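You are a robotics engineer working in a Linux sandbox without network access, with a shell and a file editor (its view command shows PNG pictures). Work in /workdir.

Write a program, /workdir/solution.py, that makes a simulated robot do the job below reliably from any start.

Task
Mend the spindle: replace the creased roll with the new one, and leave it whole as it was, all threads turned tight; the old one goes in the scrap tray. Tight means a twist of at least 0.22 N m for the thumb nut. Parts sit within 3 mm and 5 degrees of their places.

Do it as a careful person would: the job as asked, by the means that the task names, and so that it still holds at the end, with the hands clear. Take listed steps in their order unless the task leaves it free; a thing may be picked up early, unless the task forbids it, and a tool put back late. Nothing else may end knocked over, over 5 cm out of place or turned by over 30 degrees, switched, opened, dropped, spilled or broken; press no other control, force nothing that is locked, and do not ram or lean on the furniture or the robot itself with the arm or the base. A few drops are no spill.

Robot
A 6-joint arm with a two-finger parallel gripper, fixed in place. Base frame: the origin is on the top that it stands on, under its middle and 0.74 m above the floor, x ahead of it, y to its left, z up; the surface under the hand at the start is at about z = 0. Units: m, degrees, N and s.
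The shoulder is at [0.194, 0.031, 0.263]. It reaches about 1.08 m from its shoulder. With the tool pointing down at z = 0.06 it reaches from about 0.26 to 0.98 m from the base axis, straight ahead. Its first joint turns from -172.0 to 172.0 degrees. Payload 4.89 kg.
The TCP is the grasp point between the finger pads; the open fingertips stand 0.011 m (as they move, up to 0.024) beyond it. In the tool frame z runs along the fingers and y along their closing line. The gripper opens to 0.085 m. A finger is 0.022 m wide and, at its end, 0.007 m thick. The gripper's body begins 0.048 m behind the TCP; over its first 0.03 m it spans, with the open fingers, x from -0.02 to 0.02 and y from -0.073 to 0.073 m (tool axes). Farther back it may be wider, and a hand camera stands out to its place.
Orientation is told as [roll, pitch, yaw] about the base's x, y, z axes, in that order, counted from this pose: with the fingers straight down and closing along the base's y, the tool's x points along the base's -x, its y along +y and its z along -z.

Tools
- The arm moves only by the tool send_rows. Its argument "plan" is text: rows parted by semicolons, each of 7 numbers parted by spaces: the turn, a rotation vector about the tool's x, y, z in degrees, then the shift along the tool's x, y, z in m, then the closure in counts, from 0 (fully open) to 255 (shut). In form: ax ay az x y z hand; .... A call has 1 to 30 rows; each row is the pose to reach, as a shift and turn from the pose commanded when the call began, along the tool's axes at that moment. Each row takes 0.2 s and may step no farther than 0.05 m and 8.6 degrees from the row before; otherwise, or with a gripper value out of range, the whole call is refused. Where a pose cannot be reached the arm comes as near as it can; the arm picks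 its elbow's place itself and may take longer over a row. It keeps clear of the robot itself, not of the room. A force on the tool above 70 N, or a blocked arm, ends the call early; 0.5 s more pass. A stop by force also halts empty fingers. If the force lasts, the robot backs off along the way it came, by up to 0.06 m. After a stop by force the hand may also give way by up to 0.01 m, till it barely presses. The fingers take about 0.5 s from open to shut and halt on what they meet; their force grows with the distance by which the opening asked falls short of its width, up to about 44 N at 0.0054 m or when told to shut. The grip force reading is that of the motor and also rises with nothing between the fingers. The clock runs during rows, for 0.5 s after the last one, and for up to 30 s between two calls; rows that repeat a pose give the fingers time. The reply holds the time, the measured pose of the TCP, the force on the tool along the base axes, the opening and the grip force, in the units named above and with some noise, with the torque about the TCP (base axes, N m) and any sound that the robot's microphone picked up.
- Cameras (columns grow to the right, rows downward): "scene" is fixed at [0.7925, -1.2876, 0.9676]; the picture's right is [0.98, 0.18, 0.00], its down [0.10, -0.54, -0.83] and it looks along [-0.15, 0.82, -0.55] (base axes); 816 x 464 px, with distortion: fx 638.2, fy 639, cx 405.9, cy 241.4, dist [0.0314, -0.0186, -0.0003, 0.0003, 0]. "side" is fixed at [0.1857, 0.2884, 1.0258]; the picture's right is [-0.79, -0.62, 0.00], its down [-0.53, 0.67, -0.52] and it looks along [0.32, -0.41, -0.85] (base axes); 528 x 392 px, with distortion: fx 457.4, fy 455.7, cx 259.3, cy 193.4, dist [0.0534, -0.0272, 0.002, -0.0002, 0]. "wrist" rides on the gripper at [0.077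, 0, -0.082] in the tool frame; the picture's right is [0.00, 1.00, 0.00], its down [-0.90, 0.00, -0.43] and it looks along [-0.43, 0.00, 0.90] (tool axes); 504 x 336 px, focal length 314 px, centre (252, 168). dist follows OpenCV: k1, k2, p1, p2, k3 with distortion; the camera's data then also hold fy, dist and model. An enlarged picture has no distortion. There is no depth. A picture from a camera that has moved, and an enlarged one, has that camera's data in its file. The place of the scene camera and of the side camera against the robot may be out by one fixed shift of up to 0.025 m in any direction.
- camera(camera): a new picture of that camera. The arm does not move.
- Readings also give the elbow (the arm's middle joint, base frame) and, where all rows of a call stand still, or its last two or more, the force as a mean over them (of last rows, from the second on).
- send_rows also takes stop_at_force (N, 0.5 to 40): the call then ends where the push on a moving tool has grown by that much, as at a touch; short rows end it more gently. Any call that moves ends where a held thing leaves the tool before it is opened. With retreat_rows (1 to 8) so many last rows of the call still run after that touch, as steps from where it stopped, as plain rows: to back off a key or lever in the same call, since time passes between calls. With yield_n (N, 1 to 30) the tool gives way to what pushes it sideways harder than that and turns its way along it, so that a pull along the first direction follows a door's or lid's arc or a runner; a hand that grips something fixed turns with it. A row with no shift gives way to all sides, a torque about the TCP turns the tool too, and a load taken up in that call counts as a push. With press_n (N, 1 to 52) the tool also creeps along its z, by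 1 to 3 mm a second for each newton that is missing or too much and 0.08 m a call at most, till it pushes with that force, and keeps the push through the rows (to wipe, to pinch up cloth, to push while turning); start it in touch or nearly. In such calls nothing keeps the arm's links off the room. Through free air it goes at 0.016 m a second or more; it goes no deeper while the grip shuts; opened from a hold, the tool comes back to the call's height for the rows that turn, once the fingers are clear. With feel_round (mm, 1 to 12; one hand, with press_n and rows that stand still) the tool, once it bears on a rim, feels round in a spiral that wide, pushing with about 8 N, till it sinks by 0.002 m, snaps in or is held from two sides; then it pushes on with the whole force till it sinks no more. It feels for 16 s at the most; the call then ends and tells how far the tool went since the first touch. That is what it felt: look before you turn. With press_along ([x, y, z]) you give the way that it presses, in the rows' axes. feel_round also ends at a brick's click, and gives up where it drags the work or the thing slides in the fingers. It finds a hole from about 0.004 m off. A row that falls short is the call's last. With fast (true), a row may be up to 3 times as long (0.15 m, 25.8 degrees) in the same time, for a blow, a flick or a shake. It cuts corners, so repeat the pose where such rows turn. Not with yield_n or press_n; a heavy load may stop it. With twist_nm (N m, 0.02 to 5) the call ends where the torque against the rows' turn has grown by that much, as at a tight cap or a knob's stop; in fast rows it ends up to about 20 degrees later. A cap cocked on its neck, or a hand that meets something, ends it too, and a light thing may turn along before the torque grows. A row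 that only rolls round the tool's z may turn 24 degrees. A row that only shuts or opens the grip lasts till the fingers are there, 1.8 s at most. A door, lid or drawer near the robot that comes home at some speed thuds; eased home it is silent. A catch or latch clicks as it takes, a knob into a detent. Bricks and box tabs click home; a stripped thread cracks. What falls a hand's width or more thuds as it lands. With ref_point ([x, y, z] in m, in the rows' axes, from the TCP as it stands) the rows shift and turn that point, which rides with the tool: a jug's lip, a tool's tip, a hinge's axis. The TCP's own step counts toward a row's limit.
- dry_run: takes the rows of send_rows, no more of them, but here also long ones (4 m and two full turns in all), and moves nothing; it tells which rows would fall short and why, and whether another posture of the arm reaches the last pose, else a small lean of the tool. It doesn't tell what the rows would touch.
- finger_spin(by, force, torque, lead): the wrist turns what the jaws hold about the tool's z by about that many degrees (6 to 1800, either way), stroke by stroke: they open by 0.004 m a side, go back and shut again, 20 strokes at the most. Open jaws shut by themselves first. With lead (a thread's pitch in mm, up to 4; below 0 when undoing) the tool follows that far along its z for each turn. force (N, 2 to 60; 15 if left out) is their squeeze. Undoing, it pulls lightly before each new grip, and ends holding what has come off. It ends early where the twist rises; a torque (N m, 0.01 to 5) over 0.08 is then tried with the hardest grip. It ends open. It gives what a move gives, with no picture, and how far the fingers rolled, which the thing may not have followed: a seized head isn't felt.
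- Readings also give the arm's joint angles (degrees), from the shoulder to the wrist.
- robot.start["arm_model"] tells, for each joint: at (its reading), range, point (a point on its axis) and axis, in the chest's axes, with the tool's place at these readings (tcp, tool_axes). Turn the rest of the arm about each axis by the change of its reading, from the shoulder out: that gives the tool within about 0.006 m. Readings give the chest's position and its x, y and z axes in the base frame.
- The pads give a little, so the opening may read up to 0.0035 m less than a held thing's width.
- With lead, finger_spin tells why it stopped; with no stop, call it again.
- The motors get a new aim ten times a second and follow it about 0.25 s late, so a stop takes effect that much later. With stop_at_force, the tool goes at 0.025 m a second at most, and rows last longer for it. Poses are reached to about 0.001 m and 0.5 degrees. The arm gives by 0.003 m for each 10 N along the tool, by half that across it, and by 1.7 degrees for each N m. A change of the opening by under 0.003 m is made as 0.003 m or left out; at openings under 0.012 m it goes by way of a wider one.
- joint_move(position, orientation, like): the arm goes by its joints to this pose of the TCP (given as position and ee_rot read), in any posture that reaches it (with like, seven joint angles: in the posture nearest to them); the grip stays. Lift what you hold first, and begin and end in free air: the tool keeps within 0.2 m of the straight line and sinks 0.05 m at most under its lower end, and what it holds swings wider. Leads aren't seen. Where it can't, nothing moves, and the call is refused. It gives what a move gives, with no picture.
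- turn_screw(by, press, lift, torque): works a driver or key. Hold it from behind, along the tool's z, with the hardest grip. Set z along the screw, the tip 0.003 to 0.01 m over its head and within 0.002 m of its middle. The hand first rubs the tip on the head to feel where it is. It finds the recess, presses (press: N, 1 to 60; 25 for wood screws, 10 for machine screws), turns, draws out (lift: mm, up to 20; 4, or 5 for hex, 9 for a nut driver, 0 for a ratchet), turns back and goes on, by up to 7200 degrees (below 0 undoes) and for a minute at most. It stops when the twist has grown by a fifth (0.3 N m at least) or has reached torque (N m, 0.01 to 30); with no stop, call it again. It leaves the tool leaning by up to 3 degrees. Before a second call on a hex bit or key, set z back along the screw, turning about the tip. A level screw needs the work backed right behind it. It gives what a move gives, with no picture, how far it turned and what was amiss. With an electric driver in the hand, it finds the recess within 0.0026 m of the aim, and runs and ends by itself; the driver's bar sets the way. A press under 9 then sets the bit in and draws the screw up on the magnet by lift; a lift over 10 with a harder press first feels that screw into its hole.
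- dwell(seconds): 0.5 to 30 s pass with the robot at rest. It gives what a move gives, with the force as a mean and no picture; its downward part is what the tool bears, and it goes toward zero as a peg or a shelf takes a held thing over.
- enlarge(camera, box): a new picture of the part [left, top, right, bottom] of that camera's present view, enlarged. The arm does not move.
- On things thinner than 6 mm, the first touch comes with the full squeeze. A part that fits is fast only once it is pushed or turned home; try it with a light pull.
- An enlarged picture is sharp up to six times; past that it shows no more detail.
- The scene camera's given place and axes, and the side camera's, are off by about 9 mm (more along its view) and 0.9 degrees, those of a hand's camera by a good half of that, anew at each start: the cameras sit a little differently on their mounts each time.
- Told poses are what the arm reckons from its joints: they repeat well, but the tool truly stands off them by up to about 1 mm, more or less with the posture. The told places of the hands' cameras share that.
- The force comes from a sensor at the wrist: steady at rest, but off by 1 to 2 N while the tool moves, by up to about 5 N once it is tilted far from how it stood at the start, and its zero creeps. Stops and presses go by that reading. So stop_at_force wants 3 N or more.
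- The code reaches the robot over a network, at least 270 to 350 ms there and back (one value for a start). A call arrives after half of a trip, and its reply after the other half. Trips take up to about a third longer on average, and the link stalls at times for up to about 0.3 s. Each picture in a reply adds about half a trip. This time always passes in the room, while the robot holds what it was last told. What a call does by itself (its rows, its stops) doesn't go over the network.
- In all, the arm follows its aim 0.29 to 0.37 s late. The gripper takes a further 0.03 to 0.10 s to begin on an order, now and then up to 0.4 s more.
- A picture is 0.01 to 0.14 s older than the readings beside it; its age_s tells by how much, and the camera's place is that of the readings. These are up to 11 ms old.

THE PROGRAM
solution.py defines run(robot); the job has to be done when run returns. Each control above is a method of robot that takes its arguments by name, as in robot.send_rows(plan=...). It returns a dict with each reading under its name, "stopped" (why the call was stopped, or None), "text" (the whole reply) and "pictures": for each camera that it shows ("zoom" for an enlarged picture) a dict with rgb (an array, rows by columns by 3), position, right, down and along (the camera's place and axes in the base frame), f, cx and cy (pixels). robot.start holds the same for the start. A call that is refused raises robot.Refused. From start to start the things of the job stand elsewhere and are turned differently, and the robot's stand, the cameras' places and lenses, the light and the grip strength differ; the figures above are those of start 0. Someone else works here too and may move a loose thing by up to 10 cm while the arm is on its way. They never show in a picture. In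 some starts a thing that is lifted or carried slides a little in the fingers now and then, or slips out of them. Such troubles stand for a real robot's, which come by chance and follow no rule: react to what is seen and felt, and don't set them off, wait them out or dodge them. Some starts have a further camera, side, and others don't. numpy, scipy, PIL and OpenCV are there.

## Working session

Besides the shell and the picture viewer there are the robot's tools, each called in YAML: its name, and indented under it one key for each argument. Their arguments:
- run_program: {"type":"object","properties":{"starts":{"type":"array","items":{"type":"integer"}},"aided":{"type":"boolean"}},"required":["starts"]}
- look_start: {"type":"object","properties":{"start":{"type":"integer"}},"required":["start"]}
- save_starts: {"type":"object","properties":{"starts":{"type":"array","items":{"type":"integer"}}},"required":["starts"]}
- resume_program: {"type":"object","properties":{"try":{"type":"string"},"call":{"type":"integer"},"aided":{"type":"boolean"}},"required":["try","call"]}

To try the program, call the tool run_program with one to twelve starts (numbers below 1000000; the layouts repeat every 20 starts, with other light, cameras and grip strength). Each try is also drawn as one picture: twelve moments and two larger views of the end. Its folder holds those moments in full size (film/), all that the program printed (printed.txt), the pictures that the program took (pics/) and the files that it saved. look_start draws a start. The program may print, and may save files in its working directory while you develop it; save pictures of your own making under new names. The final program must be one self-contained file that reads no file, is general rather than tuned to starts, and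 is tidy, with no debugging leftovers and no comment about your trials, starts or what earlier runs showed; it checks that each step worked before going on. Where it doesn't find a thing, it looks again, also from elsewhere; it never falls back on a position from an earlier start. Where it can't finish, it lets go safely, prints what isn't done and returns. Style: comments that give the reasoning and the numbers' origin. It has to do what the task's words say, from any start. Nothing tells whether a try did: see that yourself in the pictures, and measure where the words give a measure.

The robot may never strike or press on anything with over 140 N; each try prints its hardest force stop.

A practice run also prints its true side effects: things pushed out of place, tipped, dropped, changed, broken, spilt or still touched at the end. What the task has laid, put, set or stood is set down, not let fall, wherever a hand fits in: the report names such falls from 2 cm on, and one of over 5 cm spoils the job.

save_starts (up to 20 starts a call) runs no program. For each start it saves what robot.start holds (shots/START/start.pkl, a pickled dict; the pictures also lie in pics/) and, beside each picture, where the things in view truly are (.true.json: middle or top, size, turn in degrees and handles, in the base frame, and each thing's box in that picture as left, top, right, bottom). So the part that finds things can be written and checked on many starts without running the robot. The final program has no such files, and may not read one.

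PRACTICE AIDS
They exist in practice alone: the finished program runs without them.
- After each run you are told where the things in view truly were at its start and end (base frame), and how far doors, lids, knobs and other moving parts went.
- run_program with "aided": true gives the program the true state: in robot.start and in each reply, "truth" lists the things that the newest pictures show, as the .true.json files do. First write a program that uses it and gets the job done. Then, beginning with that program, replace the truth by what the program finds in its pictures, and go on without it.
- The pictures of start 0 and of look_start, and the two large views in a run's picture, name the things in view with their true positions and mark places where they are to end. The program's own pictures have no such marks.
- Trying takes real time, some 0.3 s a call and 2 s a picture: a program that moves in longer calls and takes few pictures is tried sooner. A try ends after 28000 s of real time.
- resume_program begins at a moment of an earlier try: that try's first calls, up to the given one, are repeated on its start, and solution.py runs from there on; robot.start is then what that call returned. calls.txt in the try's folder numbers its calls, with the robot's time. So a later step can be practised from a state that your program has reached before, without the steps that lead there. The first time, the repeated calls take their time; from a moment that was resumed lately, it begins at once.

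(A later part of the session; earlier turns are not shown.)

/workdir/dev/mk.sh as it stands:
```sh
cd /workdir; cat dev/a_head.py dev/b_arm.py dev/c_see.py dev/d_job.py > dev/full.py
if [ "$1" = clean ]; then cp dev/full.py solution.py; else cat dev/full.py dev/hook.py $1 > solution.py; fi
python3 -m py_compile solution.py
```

```bash
cd /workdir; sh dev/mk.sh clean; awk 'length>100' solution.py | wc -l; grep -n -i "truth\|hook\|open(\|pickle" solution.py; sed -n 1,300p solution.py
```

```text
0
257:    def open(self, width=FULL_OPEN):
1020:            arm.open(shape.width + 2 * GAP)
1067:        arm.open(shape.width + 2 * GAP)
1078:            arm.open(shape.width + 2 * GAP)
1103:        arm.open(shape.width + 2 * GAP)
1174:        arm.open(thing.shape.width + 2 * GAP)
1289:        arm.open(NUT.width + 2 * GAP)
1341:        arm.open(thing.shape.width + 2 * GAP)
1373:            arm.open(self.held.shape.width + 2 * GAP)
"""Replace the creased roll on the film spindle.

The stack, from the base up, is: lower flange, roll, upper flange, brake sleeve, thumb nut.
The top three are taken off and parked on bare table, the rolls are exchanged, and the stack is
rebuilt. Loose things may be moved or may shift in the fingers, so each is looked at just before
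it is gripped, while it is held, and after it is let go.

Units: m, degrees, N. A part's "foot" is the middle of its underside.
"""
from collections import namedtuple
from contextlib import suppress
from dataclasses import dataclass, replace
from itertools import product

import cv2
import numpy as np
from scipy.optimize import least_squares
from scipy.spatial.transform import Rotation

# ---------------------------------------------------------------------------------------------
# The parts. Radii and heights were measured in calibrated close-up pictures and by touch.
# ---------------------------------------------------------------------------------------------

# A cylinder whose outline shows in pictures; with top = bottom it is a plain circle. `lobes` is
# the depth of the thumb nut's six waves.
Rim = namedtuple("Rim", "radius top bottom lobes", defaults=(0.0,))

# A ring on a part's face, from above, that has (or must not have) a colour of View.colours.
Band = namedtuple("Band", "inner outer colour wanted")


@dataclass(frozen=True)
class Shape:
    radius: float         # overall
    height: float
    seat: float           # height of its foot in the finished stack
    face: float           # height over the foot of the face by which it is found
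    rims: tuple
    bands: tuple
    width: float          # the gripper's reading when it is held
    grip: tuple           # the TCP from the foot: ahead, to the left, up
    least: float = 0.45   # a true fit finds at least this share of its rims, a chance fit less
    lean: float = 0.0     # of the hand, about the closing line, when it is held upright
    falls: tuple = ()     # other ways in which it rests: (tilt, height of its middle)
    solid: tuple = ()     # the rims that show when it rests so

    @property
    def size(self):
        """The radius of a ball that holds it, however it lies."""
        return float(np.hypot(self.radius, self.height / 2))


# The small parts are held from above, with the fingertips 6 to 8 mm over whatever is under them.
NUT = Shape(0.020, 0.024, seat=0.200, face=0.017, width=0.0385, grip=(0, 0, 0.030), least=0.55,
            rims=(Rim(0.01875, 0.022, 0.011, 0.00125),),
            bands=(Band(0.007, 0.016, "black", True), Band(0.027, 0.034, "black", False)),
            falls=((55, 0.016), (90, 0.019), (180, 0.012)),
            solid=(Rim(0.01875, 0.022, 0.011, 0.00125), Rim(0.011, 0.008, 0.0)))
SLEEVE = Shape(0.013, 0.024, seat=0.176, face=0.024, width=0.026, grip=(0, 0, 0.030), least=0.35,
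               rims=(Rim(0.013, 0.024, 0.024), Rim(0.0065, 0.024, 0.024)),
               bands=(Band(0.008, 0.012, "orange", False), Band(0.015, 0.019, "black", False)),
               falls=((90, 0.013),), solid=(Rim(0.013, 0.024, 0.0),))
FLANGE = Shape(0.060, 0.047, seat=0.129, face=0.021, width=0.032, grip=(0, 0, 0.050),
               rims=(Rim(0.0597, 0.021, 0.016), Rim(0.016, 0.047, 0.047),
                     Rim(0.0065, 0.047, 0.047)),
               bands=(Band(0.035, 0.056, "orange", True), Band(0.065, 0.080, "orange", False)))
# A roll is wider than the jaws open, so it is pinched by its 14 mm wall. The rod stands 71 mm
# over a seated roll, just where an upright hand has its knuckles; leant back by 35 degrees about
# the closing line, the hand passes beside the rod and the pads still lie along the wall.
ROLL = Shape(0.052, 0.120, seat=0.025, face=0.120, width=0.0167, grip=(-0.0065, 0.0435, 0.123),
             lean=35.0,
             rims=(Rim(0.041, 0.120, 0.120), Rim(0.0378, 0.120, 0.120), Rim(0.052, 0.120, 0.120)),
             bands=(Band(0.043, 0.050, "wood", False), Band(0.043, 0.050, "orange", False)),
             falls=((90, 0.052),), solid=(Rim(0.052, 0.120, 0.0),))

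ROD_TOP = 0.216
ROD_RADIUS = 0.006
PLATE_RADIUS = 0.106     # half the diagonal of the spindle's 0.15 m base plate
TRAY_HALF = 0.085        # outside; it is 0.164 m square inside
TRAY_FLOOR = 0.004
TRAY_RIM = 0.036
LEAFLET_TOP = 0.265      # the tallest thing on the table
PITCH_MM = 1.5           # M10 thread, about six turns long
NUT_START = 0.209        # the nut's foot where it rests on the thread's first turn
TIGHT = 0.22             # N m, from the task
TORQUE = 0.4             # N m aimed at: the nut then holds about 0.35, a safe margin over TIGHT

FALLEN = 30              # a part that is tilted by more does not stand on its foot
TRAVEL_Z = 0.31          # the fingertips, 0.024 m under the TCP, clear everything
UP = np.array([0.0, 0.0, 1.0])


class Unfinished(Exception):
    """The job cannot go on; the message tells why."""


class Lost(Exception):
    """The part in hand has slipped out, or has to be let go; it is looked for and taken anew."""


def turned(yaw, vector):
    """A vector given as (ahead, left, up) of a hand with this yaw, in the base axes."""
    return Rotation.from_euler("z", yaw, degrees=True).apply(np.asarray(vector, float))


def at(place, z):
    return np.array([place[0], place[1], z])


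def unit(vector):
    return vector / np.linalg.norm(vector)


def apart(a, b):
    return float(np.hypot(a[0] - b[0], a[1] - b[1]))


def bearing(place):
    return float(np.degrees(np.arctan2(place[1], place[0])))


def nearest_angle(angle, to):
    return to + (angle - to + 180.0) % 360.0 - 180.0


# ---------------------------------------------------------------------------------------------
# The arm
# ---------------------------------------------------------------------------------------------

FULL_OPEN = 0.085


def tool_axes(angles):
    """The tool's axes (columns) for [roll, pitch, yaw]."""
    return Rotation.from_euler("xyz", angles, degrees=True).as_matrix() @ np.diag([-1.0, 1, -1])


def hand_axes(yaw, lean):
    """The tool's axes when it points `lean` degrees from straight down, toward `yaw`."""
    return tool_axes([0.0, -lean, yaw])


def fingertip(opening):
    """How far the fingertips stand beyond the TCP (found by touching the table)."""
    return float(np.interp(opening, [0.014, 0.026, 0.039, 0.055, 0.085],
                           [0.0244, 0.0237, 0.0225, 0.020, 0.011]))


class Arm:
    """Moves in the base frame on top of the robot's tool-relative rows."""

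    def __init__(self, robot):
        self.robot = robot
        self.state = robot.start
        self.closure = 0
        self.held_width = None     # while a part is held, every move checks that it still is

    @property
    def position(self):
        return np.array(self.state["position"], float)

    @property
    def angles(self):
        """[roll, pitch, yaw], the yaw unwound as the last joint really stands."""
        roll, pitch, yaw = self.state["ee_rot"]
        joints = self.state["joint angles"]
        return np.array([roll, pitch, nearest_angle(yaw, joints[0] - joints[-1])])

    @property
    def axes(self):
        return tool_axes(self.state["ee_rot"])

    @property
    def opening(self):
        return self.state["opening"]

    def note(self, reply):
        """Keeps a reply's readings; tells whether the call was stopped early."""
        self.state = reply
        if "leant on something" in reply["text"]:
            raise Unfinished("the arm has met something")
        if self.held_width is not None and (self.opening < 0.5 * self.held_width
                                            or "left the tool" in reply["text"]):
            self.held_width = None
            raise Lost
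        return bool(reply["stopped"])

    def plan(self, poses):
        """Rows for poses given as (position, tool axes)."""
        here, axes = self.position, self.axes
        rows = []
        for position, goal in poses:
            turn = Rotation.from_matrix(axes.T @ goal).as_rotvec(degrees=True)
            shift = axes.T @ (position - here)
            rows.append(" ".join(f"{v:.5f}" for v in (*turn, *shift)) + f" {self.closure}")
        return "; ".join(rows)

    def send(self, poses, **options):
        return self.note(self.robot.send_rows(plan=self.plan(poses), **options))

    def stand(self, rows=2, **options):
        return self.send([(self.position, self.axes)] * rows, **options)

    def follow(self, corners):
        """Through free air by straight legs; corners are (position, yaw, lean).

        Rows step 0.04 m or 7.5 degrees at most, and the first and last two are shorter.
        """
        path = np.array([np.r_[self.position, self.angles]]
                        + [np.r_[position, 0.0, -lean, yaw] for position, yaw, lean in corners])
        legs = np.diff(path, axis=0)
        lengths = np.maximum(np.linalg.norm(legs[:, :3], axis=1) / 0.04,
                             np.linalg.norm(legs[:, 3:], axis=1) / 7.5)
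        marks = np.r_[0.0, np.cumsum(lengths + 1e-6)]
        count = int(marks[-1]) + 3
        steps = np.minimum(3, np.minimum(np.arange(count) + 1, count - np.arange(count)))
        along = np.cumsum(steps) / steps.sum() * marks[-1]
        rows = np.column_stack([np.interp(along, marks, column) for column in path.T])
        for first in range(0, count, 30):
            if self.send([(row[:3], tool_axes(row[3:])) for row in rows[first:first + 30]]):
                raise Unfinished(f"the arm was stopped on its way ({self.state['stopped']})")

    def travel(self, position, yaw, lean=0.0, over=TRAVEL_Z):
        """Up to the height `over`, across, and down to the position."""
        here = self.position
        self.follow([(at(here, max(over, here[2])), self.angles[2], -self.angles[1]),
                     (at(position, max(over, position[2])), yaw, lean), (position, yaw, lean)])

    def settle(self, position, yaw, lean):
        """Trims the pose: a move ends up to 1 mm and 0.5 degrees off."""
        for _ in range(3):
            if (np.linalg.norm(position - self.position) < 0.0007
                    and np.abs(self.angles - [0, -lean, yaw]).max() < 0.5):
                break
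            self.follow([(position, yaw, lean)])

    def feel_to(self, goal, force, step=0.005):
        """Straight to a position; True if a touch of `force` ended it sooner.

        A stop takes effect 0.3 s late and the arm gives 3 mm for 10 N, so a touch grows by about
        25 N more with steps of 5 mm, and by 10 N with steps of 2 mm.
        """
        while True:
            way = goal - self.position
            count = int(np.linalg.norm(way) / step) + 1
            poses = [(self.position + way * (k + 1) / count, self.axes)
                     for k in range(min(count, 30))]
            if self.send(poses, stop_at_force=force):
                return True
            if count <= 30:
                return False

    def feel(self, z, force, step=0.005):
        """The same, straight up or down to the height z."""
        return self.feel_to(at(self.position, z), force, step)

    def open(self, width=FULL_OPEN):
        self.held_width = None
        self.closure = int(round(255 * (1 - min(width, FULL_OPEN) / FULL_OPEN)))
        self.stand()

    def shut(self):
        self.closure = 255
        self.stand(3)

    def reaches(self, position, yaw, lean):
        reply = self.robot.dry_run(plan=self.plan([(position, hand_axes(yaw, lean))]))
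        return "every row is in reach" in reply["text"]

    def wrist(self, position, axes):
        """Points along the wrist and the forearm's end at a pose of the TCP.

        From the arm's model: the last two axes cross 0.242 m behind the TCP, 0.134 m to the left
        of the arm's plane; the third last lies 0.1 m from there, level, and is 0.14 m long.
        """
        start = self.robot.start
        base = np.add(start["chest position"], start["arm_model"]["point"][0])
        last = position - 0.242 * axes[:, 2]
        plane = bearing(last - base) - np.degrees(np.arcsin(0.134 / max(apart(last, base), 0.134)))
        left = turned(plane, [0, 1, 0])
        bend = last + 0.1 * unit(np.cross(left, axes[:, 2]))
        end = bend - 0.14 * left
        forearm = unit(base + 0.25 * UP - end)      # as flat as it ever lies
        return np.vstack([np.linspace(a, b, 5, endpoint=False)
                          for a, b in ((last, bend), (bend, end), (end, end + 0.08 * forearm))])
# ---------------------------------------------------------------------------------------------
# Pictures
# ---------------------------------------------------------------------------------------------

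def tints(rgb):
    """log(R/G), log(G/B) and log G: a colour cast or a shadow only shifts these."""
    log = np.log(rgb + 4.0)
    return log[..., 0] - log[..., 1], log[..., 1] - log[..., 2], log[..., 1]


def wood_colour(picture):
    """The table's colour, which fills most of a picture and serves as its white balance."""
    rgb = cv2.blur(picture["rgb"].astype(np.float32), (5, 5))[::3, ::3].reshape(-1, 3)
    red, yellow, light = tints(rgb)
    fair = (light > np.log(60)) & (rgb[:, 0] < 250)
```

```bash
cd /workdir; sed -n 286,695p dev/full.py
```

```text
# ---------------------------------------------------------------------------------------------
# Pictures
# ---------------------------------------------------------------------------------------------

def tints(rgb):
    """log(R/G), log(G/B) and log G: a colour cast or a shadow only shifts these."""
    log = np.log(rgb + 4.0)
    return log[..., 0] - log[..., 1], log[..., 1] - log[..., 2], log[..., 1]


def wood_colour(picture):
    """The table's colour, which fills most of a picture and serves as its white balance."""
    rgb = cv2.blur(picture["rgb"].astype(np.float32), (5, 5))[::3, ::3].reshape(-1, 3)
    red, yellow, light = tints(rgb)
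    fair = (light > np.log(60)) & (rgb[:, 0] < 250)
    wood = fair & (red > 0.03) & (red < 0.32) & (yellow > 0.05) & (yellow < 0.38)
    for _ in range(4):
        if not wood.any():
            return np.median(rgb, axis=0)
        colour = np.median(rgb[wood], axis=0)
        middle = np.median(red[wood]), np.median(yellow[wood])
        wood = fair & (np.hypot(red - middle[0], yellow - middle[1]) < 0.05)
    return colour


class View:
    """A picture with its camera. `mount` corrects the told camera: a shift and a turn (rad)."""

    def __init__(self, picture, wood=None, mount=(0,) * 6):
        self.picture = picture
        self.rgb = picture["rgb"].astype(np.float32)
        self.seen = np.ones(self.rgb.shape[:2], np.float32)
        told = np.column_stack([picture["right"], picture["down"], picture["along"]])
        self.told = Rotation.from_matrix(told).as_matrix()
        self.remount(np.asarray(mount, float))
        self.colours = self.classify(wood_colour(picture) if wood is None else wood)

    def remount(self, mount):
        self.eye = np.asarray(self.picture["position"]) + self.told @ mount[:3]
        self.axes = self.told @ Rotation.from_rotvec(mount[3:]).as_matrix()

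    def classify(self, wood):
        """Colour masks. Against the wood, the flanges are redder and yellower by 0.45 each,
        the tray is less so by 0.15 and 0.18, and the nut has half its brightness at most."""
        rgb = cv2.GaussianBlur(self.rgb, (0, 0), 1.0)
        red, yellow, light = (a - b for a, b in zip(tints(rgb), tints(wood)))
        glare = rgb[..., 0] > 246      # overexposed wood loses its red first
        masks = {
            "orange": (red > 0.2) & (yellow > 0.15) & (red + yellow > 0.45) & (light > -0.85),
            "black": (light < -0.45) & (red + yellow < -0.05),
            "grey": (red + yellow < -0.17) & (light > -1.0) & ~glare,
            "wood": ((np.abs(red) < 0.06) & (np.abs(yellow) < 0.08) & (light > -0.7)
                     | glare & (yellow < 0.1)),
        }
        return {name: mask.astype(np.float32) for name, mask in masks.items()}

    def project(self, points):
        """Pixel indices of points in the base frame."""
        local = (np.asarray(points, float) - self.eye) @ self.axes
        depth = np.maximum(local[..., 2], 1e-4)
        x, y = local[..., 0] / depth, local[..., 1] / depth
        if "dist" in self.picture:
            k1, k2, p1, p2, k3 = self.picture["dist"]
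            x, y = np.clip(x, -1.2, 1.2), np.clip(y, -1.2, 1.2)    # keep the polynomial tame
            r2 = x * x + y * y
            gain = 1 + r2 * (k1 + r2 * (k2 + r2 * k3))
            x, y = (x * gain + 2 * p1 * x * y + p2 * (r2 + 2 * x * x),
                    y * gain + 2 * p2 * x * y + p1 * (r2 + 2 * y * y))
        f = self.picture["f"]
        return np.stack([self.picture["cx"] - 0.5 + f * x,
                         self.picture["cy"] - 0.5 + self.picture.get("fy", f) * y], axis=-1)

    def pixel_size(self, point):
        return float(np.linalg.norm(point - self.eye)) / self.picture["f"]

    def share(self, colour, middle, radius):
        """How much of the seen part of a level disc has a colour."""
        grid = level_grid(middle, radius, radius / 20)
        pixels = self.project(grid)
        seen = sample(self.seen, pixels) * (np.linalg.norm(grid - middle, axis=2) <= radius)
        return float((sample(self.colours[colour], pixels) * seen).sum() / max(seen.sum(), 1.0))

    def wood_round(self, middle, radius):
        """How much of a whole level circle is seen to be bare table."""
        circle = np.array([middle + turned(yaw, [radius, 0, 0]) for yaw in range(0, 360, 5)])
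        return float(sample(self.colours["wood"] * self.seen, self.project(circle[None])).mean())

    def hide(self, points):
        """Marks what lies behind the convex body with these corners as not seen."""
        pixels = np.clip(self.project(points), -2e4, 2e4).astype(np.int32)
        cv2.fillConvexPoly(self.seen, cv2.convexHull(pixels), 0.0)

    def hide_fingers(self, arm):
        tip, inside = fingertip(arm.opening), arm.opening / 2
        # Sections of a finger: distance from its tip, half its width, its thickness.
        sections = ((-0.001, 0.012, 0.010), (0.015, 0.013, 0.018), (0.060, 0.022, 0.050))
        for side in (-1, 1):
            corners = np.array([(x, side * y, tip - back) for back, half, thick in sections
                                for x in (-half, half) for y in (inside - 0.0005, inside + thick)])
            self.hide(arm.position + corners @ arm.axes.T)


def sample(image, pixels):
    pixels = np.clip(pixels, -9, 9999).astype(np.float32)
    return cv2.remap(image, pixels[..., 0], pixels[..., 1], cv2.INTER_LINEAR)


def level_grid(middle, half, cell):
    """Points of a level square; rows run along y, columns along x."""
    steps = np.arange(-int(half / cell), int(half / cell) + 1) * cell
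    x, y = np.meshgrid(middle[0] + steps, middle[1] + steps)
    return np.dstack([x, y, np.full_like(x, middle[2])])


def mean_over(kernel, image, seen):
    """The mean of the seen part of an image under a kernel, and how much of it is seen."""
    kernel = (kernel / np.abs(kernel).sum()).astype(np.float32)
    share = cv2.filter2D(seen, -1, np.abs(kernel), borderType=cv2.BORDER_CONSTANT)
    total = cv2.filter2D(image * seen, -1, kernel, borderType=cv2.BORDER_CONSTANT)
    return total / np.maximum(share, 0.05), share


def peaks(score, grid, least):
    """(score, place) of the local maxima over `least`, best first."""
    score = score + 0.001 * cv2.GaussianBlur(score, (0, 0), 5)      # gives a plateau a summit
    tops = (score >= cv2.dilate(score, np.ones((15, 15), np.uint8))) & (score > least)
    found = [(float(score[i, j]), grid[i, j]) for i, j in zip(*np.nonzero(tops))]
    return sorted(found, key=lambda peak: -peak[0])[:12]


def spot(view, shape, foot, half, least=0.3):
    """Where an upright part may stand within `half` of a foot position: (score, foot), best first.

    The picture is redrawn as the part's face would look from straight above. The score is the
    share of the face's rims that have an edge along them, times the share of right colours.
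    """
    middle = foot + UP * shape.face
    cell = max(view.pixel_size(middle), shape.radius / 40, half / 350)
    grid = level_grid(middle, half + shape.radius + 0.02, cell)
    pixels = view.project(grid)
    seen = cv2.erode((sample(view.seen, pixels) > 0.99).astype(np.float32), np.ones((3, 3)))
    local = level_grid(np.zeros(3), shape.radius + 0.022, cell)
    radius, angle = np.hypot(local[..., 0], local[..., 1]), np.arctan2(local[..., 1], local[..., 0])

    score = np.ones_like(seen)
    for band in shape.bands:
        ring = (radius >= band.inner - cell / 4) & (radius <= band.outer + cell / 4)
        share, visible = mean_over(ring, sample(view.colours[band.colour], pixels), seen)
        score *= (share if band.wanted else 1 - share) * (visible > 0.55)

    rims = [rim.radius for rim in shape.rims if rim.top == shape.face]
    if rims:
        blur = 0.6 * cell / view.pixel_size(middle)
        flat = sample(cv2.GaussianBlur(view.rgb, (0, 0), blur), pixels)
        gx, gy = (cv2.Sobel(flat, -1, dx, 1 - dx) / 8 for dx in (1, 0))
        # Doubled edge angles ignore which side is brighter; 3 grey levels a cell are grain.
        strength = (gx * gx + gy * gy).sum(axis=2) + 3 * 3.0 ** 2
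        rings = sum(np.exp(-((radius - r) / cell) ** 2) / r for r in rims)
        along = 0
        for field, wave in (((gx * gx - gy * gy).sum(axis=2), np.cos(2 * angle)),
                            ((2 * gx * gy).sum(axis=2), np.sin(2 * angle))):
            along = along + (2 / np.pi) * mean_over(rings * wave, field / strength, seen)[0]
        score *= np.clip(along, 0, 1)
    return [(value, place - UP * shape.face) for value, place in peaks(score, grid, least)
            if np.abs(place - middle).max() <= half]


def spot_lump(view, shape, foot, half):
    """Like spot, for a part that may lie anyhow: something of its size with wood all round."""
    size = shape.size
    bands = [Band(0, shape.radius, "wood", False), Band(size, size + 0.015, "wood", True)]
    if shape is ROLL:       # the tray is of a like size
        bands.append(Band(0, shape.radius, "grey", False))
    return spot(view, replace(shape, radius=size, face=shape.radius, rims=(), bands=bands),
                foot, half, least=0.35)


def spot_tray(view, place, half, least=0.5):
    """Where the tray may be: (score, middle, yaw), best first. It is a grey square on wood."""
    cell = 0.004
    grid = level_grid(at(place, TRAY_RIM / 2), half + 0.16, cell)
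    pixels = view.project(grid)
    seen = (sample(view.seen, pixels) > 0.99).astype(np.float32)
    grey, wood = (sample(view.colours[name], pixels) for name in ("grey", "wood"))
    local = level_grid(np.zeros(3), 0.17, cell)
    yaws = np.arange(0.0, 90.0, 6.0)
    scores = []
    for yaw in yaws:
        out = np.maximum(np.abs(local @ turned(yaw, [1, 0, 0])),
                         np.abs(local @ turned(yaw, [0, 1, 0])))
        # Only the outer part of the floor counts: a roll may stand in the middle.
        inside, visible = mean_over((out < TRAY_HALF) & (out > 0.045), grey, seen)
        around, part = mean_over((out > TRAY_HALF) & (out < TRAY_HALF + 0.03), wood, seen)
        # The floor is grey too, but a straight table edge gives it wood on one side or two only.
        scores.append(inside * around * (visible > 0.5) * (around * part > 0.55))
    best = np.max(scores, axis=0)
    turn = np.dstack([grid[..., :2], yaws[np.argmax(scores, axis=0)]])
    # The robot's own stand is a grey square too, so nothing near the base counts.
    return [(value, at(found, TRAY_FLOOR), found[2]) for value, found in peaks(best, turn, least)
            if apart(found, place) <= half and apart(found, (0, 0)) > 0.35]


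@dataclass
class Body:
    """A part's pose: its foot, and its axes as columns."""
    shape: Shape
    foot: np.ndarray
    axes: np.ndarray

    def shifted(self, change, frame):
        """After a shift and a turn (rad) about its face's middle, both along `frame`."""
        axes = Rotation.from_rotvec(frame @ change[3:]).as_matrix() @ self.axes
        face = self.foot + self.shape.face * self.axes[:, 2] + frame @ change[:3]
        return Body(self.shape, face - self.shape.face * axes[:, 2], axes)

    @property
    def tilt(self):
        return float(np.degrees(np.arccos(np.clip(self.axes[2, 2], -1, 1))))

    @property
    def middle(self):
        return self.foot + self.shape.height / 2 * self.axes[:, 2]

    def outline(self, eye):
        """Points of its outline as seen from `eye`, and their directions, in its own axes.

        A rim is outline where just one of its wall and its end faces the eye; the wall is where
        it turns away from the eye.
        """
        angle = np.linspace(0, 2 * np.pi, 90, endpoint=False)
        eye = self.axes.T @ (eye - self.foot)
        points, directions = [], []
        for rim in self.shape.solid if self.tilt > FALLEN else self.shape.rims:
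            radius = rim.radius + rim.lobes * np.cos(6 * angle)
            ring = np.column_stack([radius * np.cos(angle), radius * np.sin(angle), 0 * angle])
            along = np.roll(ring, -1, axis=0) - np.roll(ring, 1, axis=0)
            facing = ((eye - ring) * np.cross(along, UP)).sum(axis=1) > 0
            for z, end_facing in ((rim.top, eye[2] > rim.top), (rim.bottom, eye[2] < rim.bottom)):
                points.append(ring[facing != end_facing] + z * UP)
                directions.append(along[facing != end_facing])
            if self.tilt > FALLEN:
                for z in np.arange(rim.bottom, rim.top, rim.radius / 15)[1:]:
                    points.append(ring[facing != np.roll(facing, 1)] + z * UP)
                    directions.append(np.tile(0.01 * UP, (len(points[-1]), 1)))
        return np.vstack(points), np.vstack(directions)

    def seen_from(self, origin, axes):
        """The same pose in another frame."""
        return Body(self.shape, axes.T @ (self.foot - origin), axes.T @ self.axes)

    def place(self, points):
        return self.foot + points @ self.axes.T


def upright(shape, foot, spin=0.0):
    return Body(shape, np.array(foot, float),
                Rotation.from_euler("z", spin, degrees=True).as_matrix())


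def find_edges(view, image, body, reach):
    """For each rim point, the strongest edge within `reach` (m) across the rim.

    Returns the points that have one, the edges' pixels and normals, and the count of points seen.
    """
    points, directions = body.outline(view.eye)
    pixels = view.project(body.place(points))
    along = view.project(body.place(points + 0.01 * directions)) - pixels
    normals = along[:, ::-1] * [1, -1] / np.linalg.norm(along, axis=1, keepdims=True)
    span = max(1.5, reach / view.pixel_size(body.foot + UP * body.shape.face))
    steps = np.arange(-span - 1, span + 1.01, 0.5)
    lines = pixels[:, None] + normals[:, None] * steps[:, None]
    profiles = np.atleast_3d(sample(image, lines))
    slope = np.linalg.norm(profiles[:, 2:] - profiles[:, :-2], axis=2)
    best = slope[:, 1:-1].argmax(axis=1) + 1
    before, peak, after = (slope[np.arange(len(best)), best + k] for k in (-1, 0, 1))
    bend = np.minimum(before + after - 2 * peak, -1e-6)
    offset = steps[best + 1] + 0.25 * (before - after) / bend       # a parabola's summit
    seen = sample(view.seen, lines).min(axis=1) > 0.99
    good = seen & (peak >= before) & (peak >= after) & (peak > 3)
    return points[good], (pixels + normals * offset[:, None])[good], normals[good], seen.sum()


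Fit = namedtuple("Fit", "bodies mount support")
LEVEL = np.array([0.02, 0.02, 0, 0, 0, 0.3])    # slack of a part that stands at a known height
ON_ROD = np.array([0.0003, 0.0003, 0.01, 0, 0, 0.3])    # and of one at some height on the rod
LYING = np.array([0.02, 0.02, 0.0003, 0.02, 0.02, 0.3])
MOUNT_SLACK = np.repeat([0.01, 0.015], 3)       # twice the wrist camera's stated error
SHIFTS = np.arange(-2, 3) * 0.004    # places to begin a fit from; each finds edges within 2 mm
CHANCE = 0.12                        # the best of many fits gains up to 0.07 of support by chance


def fit(views, bodies, slack, reaches, frame=np.eye(3), mount=None):
    """Moves the bodies until their rims lie on the pictures' edges.

    `slack` is how far each may plausibly shift and turn along `frame` (0 holds it). With `mount`,
    the camera's mounting is fitted too. `support` is the share of the seen rim points that end
    within 0.35 mm or 0.7 px of an edge.
    """
    images = [cv2.GaussianBlur(view.rgb, (0, 0), float(np.clip(view.picture["f"] / 600, 0.8, 1.6)))
              for view in views]
    slack = np.concatenate([MOUNT_SLACK * (mount is not None), np.tile(slack, len(bodies))])
    values = np.zeros_like(slack)
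    if mount is not None:
        values[:6] = mount
    free = np.flatnonzero(slack)

    def posed(values):
        if mount is not None:
            for view in views:
                view.remount(values[:6])
        return [body.shifted(change, frame)
                for body, change in zip(bodies, values[6:].reshape(-1, 6))]

    def misses(values):
        moved = posed(values)
        return np.concatenate([
            ((view.project(moved[k].place(points)) - pixels) * normals).sum(axis=1) / sigma
            for view, k, sigma, points, pixels, normals, _ in edges])

    for reach in reaches:
        edges = []
        for k, body in enumerate(posed(values)):
            for view, image in zip(views, images):
                sigma = max(0.7, 0.00035 / view.pixel_size(body.foot + UP * body.shape.face))
                edges.append((view, k, sigma, *find_edges(view, image, body, reach)))
        for _ in range(3):     # Gauss-Newton, with Cauchy weights against hidden and false edges
            miss = misses(values)
            weight = 1 / (1 + (miss / max(0.6, reach / 0.002)) ** 2)
            slopes = np.column_stack([(misses(values + 1e-3 * slack * axis) - miss) / 1e-3
                                      for axis in np.eye(len(slack))[free]])
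            step = np.linalg.solve(slopes.T @ (weight[:, None] * slopes) + np.eye(len(free)),
                                   -slopes.T @ (weight * miss) - values[free] / slack[free])
            values[free] += step * slack[free]
    support = (np.abs(misses(values)) < 1).sum() / max(30, sum(edge[-1] for edge in edges))
    return Fit(posed(values), values[:6], float(support))


def measure(view, shape, foot, slack=LEVEL):
    """The exact pose of an upright part that was spotted at `foot`, and its support.

    Dark things behind the nut shift its spot by several mm, so a poor fit is begun anew from a
    grid of places, along the axes that `slack` leaves free.
    """
    spins = (0, 20, 40) if shape is NUT else (0,)     # its lobes repeat every 60 degrees
    slack = slack * [1, 1, 1, 1, 1, shape is NUT]
    reaches = (0.0015, 0.001, 0.001) if shape is ROLL else (0.003, 0.002, 0.001, 0.001)

    def best_of(feet):
        return max((fit([view], [upright(shape, start, spin)], slack, reaches)
                    for start, spin in product(feet, spins)), key=lambda result: result.support)
    best = best_of([foot])
    if best.support < 0.8:
        shifts = product(*(SHIFTS if free else [0] for free in slack[:3] > SHIFTS[-1]))
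        other = best_of([foot + shift for shift in shifts])
        if other.support > best.support + CHANCE:
            best = other
    return best.bodies[0], best.support


def measure_fallen(view, shape, place):
    """The best of the other ways in which a part may rest near a place, and its support.

    Highlights and shadows mislead a long reach, so each round starts where the last one ended,
    and also tries its best pose from a grid of places round that.
    """
    spins = (0, 20, 40) if shape is NUT else (0,)
    fits = []

    def best_of(bodies, reach):
        fits.extend(fit([view], [body], LYING, (reach, reach, 0.002, 0.001)) for body in bodies)
        return max(fits, key=lambda result: result.support)

    for reach in 0.002 + shape.radius * np.array([0.3, 0.1, 0.03]):
        starts = []
        for (tilt, height), heading, spin in product(shape.falls, range(0, 360, 20), spins):
            axes = Rotation.from_euler("zyz", [spin, tilt, heading], degrees=True).as_matrix()
            starts.append(Body(shape, at(place, height) - shape.height / 2 * axes[:, 2], axes))
        body = best_of(starts, reach).bodies[0]
        feet = level_grid(body.foot, 0.7 * shape.radius, 0.3 * shape.radius).reshape(-1, 3)
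        best = best_of([replace(body, foot=foot) for foot in feet], 0.002 + 0.1 * shape.radius)
        place = best.bodies[0].middle
    return best.bodies[0], best.support


def fit_spindle(views, place):
    """Fits the whole spindle's flange and nut and the camera's mounting to views from all sides.

    A first guess makes the middles that were spotted in the single views agree; the rims then
    refine it. None if the views do not show a spindle.
    """
    marks = []
    for view in views:
        for shape in (FLANGE, NUT):
            for _, foot in spot(view, shape, at(place, shape.seat), 0.035, least=0.15)[:1]:
                marks.append((view, shape.seat + shape.face, view.project(foot + UP * shape.face)))

    def misses(values):
        for view in views:
            view.remount(values[:6])
        return np.concatenate([values[:6] / MOUNT_SLACK] + [
            (view.project(at(values[6:], z)) - pixel) / 2 for view, z, pixel in marks])
    rough = least_squares(misses, np.r_[np.zeros(6), place[:2]], loss="soft_l1", x_scale=0.01).x
    flange = fit(views, [upright(FLANGE, at(rough[6:], FLANGE.seat))], LEVEL * [1, 1, 0, 0, 0, 0],
                 (0.004, 0.003, 0.002, 0.0015), mount=rough[:6])
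    nut, _ = measure(views[-1], NUT, at(flange.bodies[0].foot, NUT.seat))
    exact = fit(views, [flange.bodies[0], nut], LEVEL, (0.002, 0.0015, 0.001, 0.001),
                mount=flange.mount)
    return exact if exact.support > 0.4 else None
# ---------------------------------------------------------------------------------------------
# The job
```

```bash
cd /workdir; sed -n 694,1050p dev/full.py
```

```text
# ---------------------------------------------------------------------------------------------
# The job
# ---------------------------------------------------------------------------------------------

# Balls (x, y, z, radius in the tool's axes) that wrap the hand above its fingers: knuckles, body,
# wrist and camera.
HAND = np.array([(0, 0.05, -0.055, 0.027), (0, -0.05, -0.055, 0.027), (0, 0, -0.09, 0.05),
                 (0, 0, -0.15, 0.075), (0, 0, -0.22, 0.06),
                 (0.085, 0.02, -0.095, 0.032), (0.085, -0.02, -0.095, 0.032)])
WRIST_RADIUS = 0.07  # its housing touches what is 0.067 m under its axis
TABLE = (np.zeros(3), 2.0, 0.0)      # as an obstacle
GAP = 0.009          # between each pad and a part that the fingers come down around
SEATED = 0.002       # a touch this near to the expected height is the seat
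SAG = 0.022          # air left under a carried part, which may slide down in the fingers
TRIES = 6            # for each step that can be tried again
MAP_HALF, MAP_CELL = 0.75, 0.01


@dataclass
class Thing:
    name: str
    shape: Shape
    foot: np.ndarray = None     # where it was last seen or put
    twist: float = 0.0          # how far the hand has turned it since the start


class Job:
    def __init__(self, robot):
        self.robot = robot
        self.arm = Arm(robot)
        self.mount = np.zeros(6)    # the wrist camera's mounting error
        self.wood = None            # the table's colour in that camera
        self.axis = None            # of the spindle, on the table
        self.tray = None
        self.tray_yaw = 0.0
        self.bare = None            # maps: distance to anything that is not bare table,
        self.room = None            # and to anything that is not one of the job's things
        self.nut = Thing("thumb nut", NUT)
        self.sleeve = Thing("brake sleeve", SLEEVE)
        self.flange = Thing("upper flange", FLANGE)
        self.old = Thing("creased roll", ROLL)
        self.new = Thing("new roll", ROLL)
        self.things = [self.nut, self.sleeve, self.flange, self.old, self.new]
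        self.blocked = []           # (place, radius, top) where something was in the way
        self.torque = 0.0           # the last twist read at the nut
        self.held = None
        self.hold = None            # the held part's pose in the tool's axes
        self.steps = [              # still to do: the thing, how it is taken, put and checked
            ("take off the thumb nut", self.nut, self.take_nut, self.park, self.parked),
            ("take off the brake sleeve", self.sleeve, self.pick, self.park, self.parked),
            ("take off the upper flange", self.flange, self.pick, self.park, self.parked),
            ("scrap the creased roll", self.old, self.take_old, self.scrap, self.scrapped),
            ("put on the new roll", self.new, self.pick, self.stack, self.seated),
            ("put on the upper flange", self.flange, self.pick, self.stack, self.seated),
            ("put on the brake sleeve", self.sleeve, self.pick, self.stack, self.seated),
            ("screw the thumb nut tight", self.nut, self.take_nut, self.screw_on, self.fastened)]

    # --- looking ---

    def look(self, box=None):
        """A picture of the wrist camera, or an enlarged part of its view."""
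        if box is None:
            picture = self.robot.camera(camera="wrist")["pictures"]["wrist"]
        else:
            picture = self.robot.enlarge(camera="wrist", box=box)["pictures"]["zoom"]
        view = View(picture, self.wood, self.mount)
        view.hide_fingers(self.arm)
        return view

    def close_up(self, view, shape, foot, margin=0.011):
        """The part of a fresh view that shows a part, enlarged if that gains anything."""
        middle = foot + UP * shape.face
        half = (shape.size + margin) / view.pixel_size(middle)
        size = np.array(view.rgb.shape[1::-1])
        if 3 * half > size[1]:
            return view
        middle = np.clip(view.project(middle), half, size - half)
        return self.look([int(v) for v in (*(middle - half), *(middle + half))])

    def look_down_on(self, place, z):
        """A view from the height z with the place near the picture's middle, over the fingers."""
        yaw = bearing(place)
        back = min(0.25 * z - 0.04, apart(place, (0, 0)) - 0.33)
        position = at(place, z) - turned(yaw, [back, 0, 0])
        position[:2] *= min(1.0, 0.8 / apart(position, (0, 0)))     # stay well within reach
        self.arm.travel(position, yaw)
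        return self.look()

    def find_spindle(self):
        """Finds the upper flange roughly, then exactly. Returns the views taken."""
        for place in self.spindle_guesses():
            view = self.look_down_on(place, 0.42)
            found = spot(view, FLANGE, at(place, FLANGE.seat), 0.09, least=0.15)
            if found:
                self.wood = wood_colour(view.picture)
                views = self.calibrate(found[0][1])
                if views:
                    return [view] + views
        raise Unfinished("the spindle was not found")

    def spindle_guesses(self):
        """Places to try: from the fixed cameras, then from a sweep with the wrist camera."""
        anywhere = at((0, 0), FLANGE.seat), 0.95, 0.2
        for picture in self.robot.start["pictures"].values():
            for _, place in spot(View(picture), FLANGE, *anywhere)[:2]:
                yield place
        ahead = bearing(self.arm.position)
        for turn in (0, 35, -35, 70, -70):
            if abs(ahead + turn) <= 90:
                self.arm.travel(turned(ahead + turn, [0.4, 0, 0.48]), ahead + turn, over=0.42)
                scene = self.robot.camera(camera="scene")["pictures"]["scene"]
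                for view in (self.look(), View(scene)):
                    for _, place in spot(view, FLANGE, *anywhere)[:2]:
                        yield place

    def calibrate(self, place):
        """Fits the spindle's axis and the wrist camera's mounting together.

        The told camera is some 5 mm off, and the bores leave 0.5 mm. Seen from three sides and
        two heights, flange and nut fit one place only with the right mounting.
        """
        views = []
        for turn, ahead, left, z in ((-100, -0.05, 0.06, 0.36), (-100, 0, 0, 0.27),
                                     (100, -0.05, -0.06, 0.36), (100, 0, 0, 0.27),
                                     (0, 0.025, 0, 0.27), (0, 0, 0, 0.27)):
            yaw = bearing(place) + turn
            self.arm.travel(at(place, z) + turned(yaw, [ahead, left, 0]), yaw, over=0.27)
            views.append(self.look())
        exact = fit_spindle(views, place)
        if exact is None:
            return None
        self.mount = exact.mount
        self.axis = at(exact.bodies[1].foot, 0.0)   # the nut is true to the rod; the rest has play
        for thing in (self.nut, self.sleeve, self.flange, self.old):
            thing.foot = at(self.axis, thing.shape.seat)
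        return views

    def table_views(self):
        """Views over the whole table, nearest first, as long as they are asked for."""
        for reach, turn in ((0.36, -25), (0.62, -22), (0.66, 8), (0.45, 30), (0.72, 30),
                            (0.72, -50), (0.4, -60)):
            yaw = bearing(self.axis) + turn
            self.arm.travel(turned(yaw, [reach, 0, 0.42]), yaw)
            yield self.look()

    def survey(self, views):
        """Looks over the table for the new roll, the tray and bare places."""
        for view in views:
            view.remount(self.mount)
        for count, latest in enumerate(self.table_views(), 1):
            views.append(latest)
            if count >= 3:
                rolls = [hit for view in views for hit in self.sightings(view, self.new, 0.6)]
                trays = [hit for view in views for hit in spot_tray(view, self.axis, 0.65)]
                if rolls and trays:
                    break
        else:
            raise Unfinished(f"the {'scrap tray' if rolls else 'new roll'} was not found")
        self.new.foot = max(rolls, key=lambda hit: hit[0])[1]
        _, self.tray, self.tray_yaw = max(trays, key=lambda hit: hit[0])
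        self.map_table(views)

    def map_table(self, views):
        """A spot is bare if any view shows wood there. What is neither bare nor one of the job's
        things (leaflet, robot stand, floor) is taken to be as tall as the leaflet."""
        grid = level_grid(self.axis, MAP_HALF, MAP_CELL)
        bare = np.zeros(grid.shape[:2], bool)
        for view in views:
            bare |= sample(view.colours["wood"] * view.seen, view.project(grid)) > 0.6
        known = bare.copy()
        for place, radius, _ in self.obstacles():
            known |= np.linalg.norm(grid[..., :2] - place[:2], axis=2) < radius + 0.04

        def distances(free):
            free = cv2.medianBlur(free.astype(np.uint8), 3)
            return cv2.distanceTransform(free, cv2.DIST_L2, 5) * MAP_CELL
        self.bare, self.room = distances(bare), distances(known)

    def on_map(self, chart, points):
        cells = (points[None, :, :2] - self.axis[:2]) / MAP_CELL + (len(chart) - 1) / 2
        return sample(chart, cells)[0]

    def obstacles(self, but=None):
        """(place, radius, top) of upright cylinders around the job's things."""
        found = [(self.axis, PLATE_RADIUS, 0.012), (self.axis, FLANGE.radius, 0.06),
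                 (self.axis, ROD_RADIUS, ROD_TOP), (self.tray, 1.35 * TRAY_HALF, TRAY_RIM)]
        return found + [(thing.foot, thing.shape.radius, thing.foot[2] + thing.shape.height)
                        for thing in self.things if thing is not but and thing is not self.held]

    def on_spindle(self, thing):
        return apart(thing.foot, self.axis) < 0.035 and thing.foot[2] > 0

    def sightings(self, view, thing, half, finder=spot):
        """Where a view may show the thing on the table: (score, foot), best first. The spindle
        and the other things are ruled out, for flanges and rolls look alike."""
        shape = thing.shape
        taken = [(self.axis, FLANGE.radius + 0.02)] + [
            (other.foot, other.shape.radius) for other in self.things
            if other is not thing and other.foot is not None]
        middle = self.axis if thing.foot is None else thing.foot
        return [(score, foot) for score, foot in finder(view, shape, at(middle, 0.0), half)
                if all(apart(foot, place) > size + shape.radius - 0.02 for place, size in taken)]

    def search(self, place):
        """Views of a place, then of the table round it, as long as they are asked for."""
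        yield self.look_down_on(place, TRAVEL_Z)
        for turn in (90, 270, 180, 0):
            yield self.look_down_on(place + turned(bearing(place) + turn, [0.16, 0, 0]), 0.36)
        yield from self.table_views()

    def recognise(self, view, thing, foot):
        """The pose of a thing that a fresh view has spotted; None if it is something else."""
        shape = thing.shape
        body, support = measure(self.close_up(view, shape, foot), shape, foot)
        if support < 0.7 and shape.falls and not self.on_spindle(thing):
            fallen, more = measure_fallen(self.close_up(view, shape, foot, 0.028), shape, foot)
            # Among so many poses some fit by chance, as on a corner of the base plate.
            clear = view.wood_round(fallen.middle, shape.size + 0.004)
            if more > max(support, 0.45) and clear > 0.65:
                return fallen
        return body if support > shape.least else None

    def confirm(self, thing, body):
        """A fallen part's pose from a second place; None if it is not there. Prints on the
        leaflet resemble such parts, but they are over the table, so they seem to move."""
        place = at(body.middle, 0.0)
        view = self.look_down_on(place + turned(bearing(place), [0, 0.05, 0]), TRAVEL_Z)
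        again = self.recognise(view, thing, place)
        return again if again is not None and apart(again.middle, place) < 0.008 else None

    def find(self, thing):
        """The pose of a thing on the table. The search starts where it last was."""
        thing.foot = at(thing.foot, 0.0)
        for count, view in enumerate(self.search(thing.foot)):
            feet = (foot for finder in (spot, spot_lump) for _, foot
                    in self.sightings(view, thing, 0.6 if count else 0.16, finder)[:3])
            body = next(filter(None, (self.recognise(view, thing, foot) for foot in feet)), None)
            if body is not None and body.tilt > FALLEN:
                body = self.confirm(thing, body)
            if body is not None:
                thing.foot = at(body.middle, 0.0)
                return body
        raise Unfinished(f"the {thing.name} was not found on the table")

    def find_tray(self):
        for count, view in enumerate(self.search(self.tray)):
            found = spot_tray(view, self.tray, 0.9 if count else 0.2)
            if found:
                _, self.tray, self.tray_yaw = found[0]
                return
        raise Unfinished("the scrap tray was not found")

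    def sight(self, thing):
        """The pose of a thing under the hand; None if it is not where it was expected."""
        view = self.look()
        found = spot(view, thing.shape, thing.foot, 0.012, least=0.2)
        return self.recognise(view, thing, found[0][1]) if found else None

    # --- handling ---

    def crowding(self, thing, position, yaw, lean):
        """0 if hand and wrist have 4 cm of air all round at a pose, 1 for each ball that touches.

        The force sensor feels nothing above the hand, so a wrist that would touch is ruled out.
        """
        axes = hand_axes(yaw, lean)
        finger = thing.shape.width / 2 + GAP + 0.004
        hand = np.vstack([HAND] + [(0, side * y, z, radius) for side in (-1, 1) for y, z, radius
                                   in ((finger, 0.012, 0.012), (finger + 0.006, -0.015, 0.017))])
        wrist = self.arm.wrist(position, axes)
        middles = np.vstack([wrist, position + hand[:, :3] @ axes.T])
        radii = np.r_[[WRIST_RADIUS] * len(wrist), hand[:, 3]]
        gaps = []
        for place, radius, top in self.obstacles(but=thing) + [TABLE]:
            beside = np.linalg.norm(middles[:, :2] - place[:2], axis=1) - radius
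            gaps.append(np.hypot(*np.maximum([beside, middles[:, 2] - top], 0)) - radii)
        gaps = np.array(gaps)
        if gaps[:, :len(wrist)].min() < 0:
            return np.inf
        # What the map does not know is mostly mere floor, so it never counts as more than a touch.
        unknown = np.maximum(self.on_map(self.room, middles), middles[:, 2] - LEAFLET_TOP) - radii
        gaps = np.vstack([gaps[:-1], np.maximum(unknown, 0)])
        return float((np.maximum(0, 1 - gaps / 0.04) ** 3).sum())

    def roomiest(self, thing, poses, wanted):
        """Of poses (position, yaw, lean) within reach, the least crowded; among equals, the one
        whose yaw is nearest to `wanted`. The last joint turns by 175 degrees either way from the
        arm's own bearing, of which 140 are used."""
        poses = [pose for pose in poses if abs(pose[1] - bearing(pose[0])) < 140]
        costs = [self.crowding(thing, *pose) + 0.002 * abs(pose[1] - wanted) for pose in poses]
        for k in np.argsort(costs):
            position, yaw, lean = poses[k]
            if np.isfinite(costs[k]) and all(self.arm.reaches(at(position, z), yaw, lean)
                                             for z in (position[2], TRAVEL_Z + 0.05)):
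                return poses[k]
        raise Unfinished(f"the arm has no room at a place of the {thing.name}")

    def pose_for(self, thing, foot, yaw):
        """(position, yaw, lean) of a hand that holds the thing upright at `foot`."""
        if thing is not self.held:
            return foot + turned(yaw, thing.shape.grip), yaw, thing.shape.lean
        x, _, z = self.hold.axes[:, 2]
        lean = float(np.degrees(np.arctan2(-x, -z)))
        return foot - hand_axes(yaw, lean) @ self.hold.foot, yaw, lean

    def best_yaw(self, thing, foot, wanted):
        """The yaw at which to hold a part that stands at `foot`."""
        wanted = nearest_angle(wanted, bearing(foot))
        poses = [self.pose_for(thing, foot, yaw) for yaw in wanted + np.arange(-300, 301, 10)]
        return self.roomiest(thing, poses, wanted)[1]

    def cramped(self, thing):
        """Whether the wrist over an upright hand would meet the rod, whatever the yaw."""
        pose = self.pose_for(thing, thing.foot, bearing(thing.foot))
        return thing.shape is not ROLL and np.isinf(self.crowding(thing, *pose))

    def pick(self, thing):
        """Grips a thing upright, and measures how it sits in the fingers."""
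        shape, arm = thing.shape, self.arm
        for _ in range(TRIES):
            if not self.on_spindle(thing):
                body = self.find(thing)
                if body.tilt > FALLEN or self.cramped(thing):
                    self.fetch(thing, body)
                    continue
            yaw = self.best_yaw(thing, thing.foot, bearing(self.axis) + thing.twist)
            arm.open(shape.width + 2 * GAP)
            arm.travel(at(thing.foot + turned(yaw, shape.grip), TRAVEL_Z), yaw, shape.lean)
            # The last look is from close by: little time then passes before the grip, and only
            # from there does a nut on its head differ from one on its foot.
            body = None if arm.feel(self.height_over(thing), 4) else self.sight(thing)
            if body is not None and body.tilt < FALLEN and self.grip(thing, body, yaw):
                return
            arm.feel(TRAVEL_Z, 10)
            if self.on_spindle(thing):
                self.locate(thing)
            elif body is not None and body.tilt > FALLEN:
                self.fetch(thing, body)
        raise Unfinished(f"the {thing.name} could not be gripped")

    def leaning_pose(self, thing, body, turn):
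        """A pose in which to grip a part across its axis, so that a swing of the hand about the
        closing line then turns it by `turn` toward upright.

        The swing is between leans of -54 and 36 degrees, at which the wrist and the camera clear
        the table by about 0.02 m. With no swing, a lean of 20 degrees takes the wrist 0.08 m aside.
        """
        shape = thing.shape
        # Sleeve and roll may be stood on either end; what stands on an end is alike all round.
        step = 30 if not FALLEN < body.tilt < 135 else 360 if shape is NUT and turn else 180
        poses = []
        for top in bearing(body.axes[:, 2]) + np.arange(0, 360, step):
            for yaw, lean in ((top, -max(0.6 * turn, 20)), (top + 180, max(0.4 * turn, 20))):
                if shape is ROLL and lean > -45:      # a finger has to enter its core lengthwise
                    continue
                tips = (body.middle + turned(top, [max(0.002, shape.height / 2 - 0.017), 0, -0.005])
                        + turned(yaw, [0, shape.grip[1], 0]))
```

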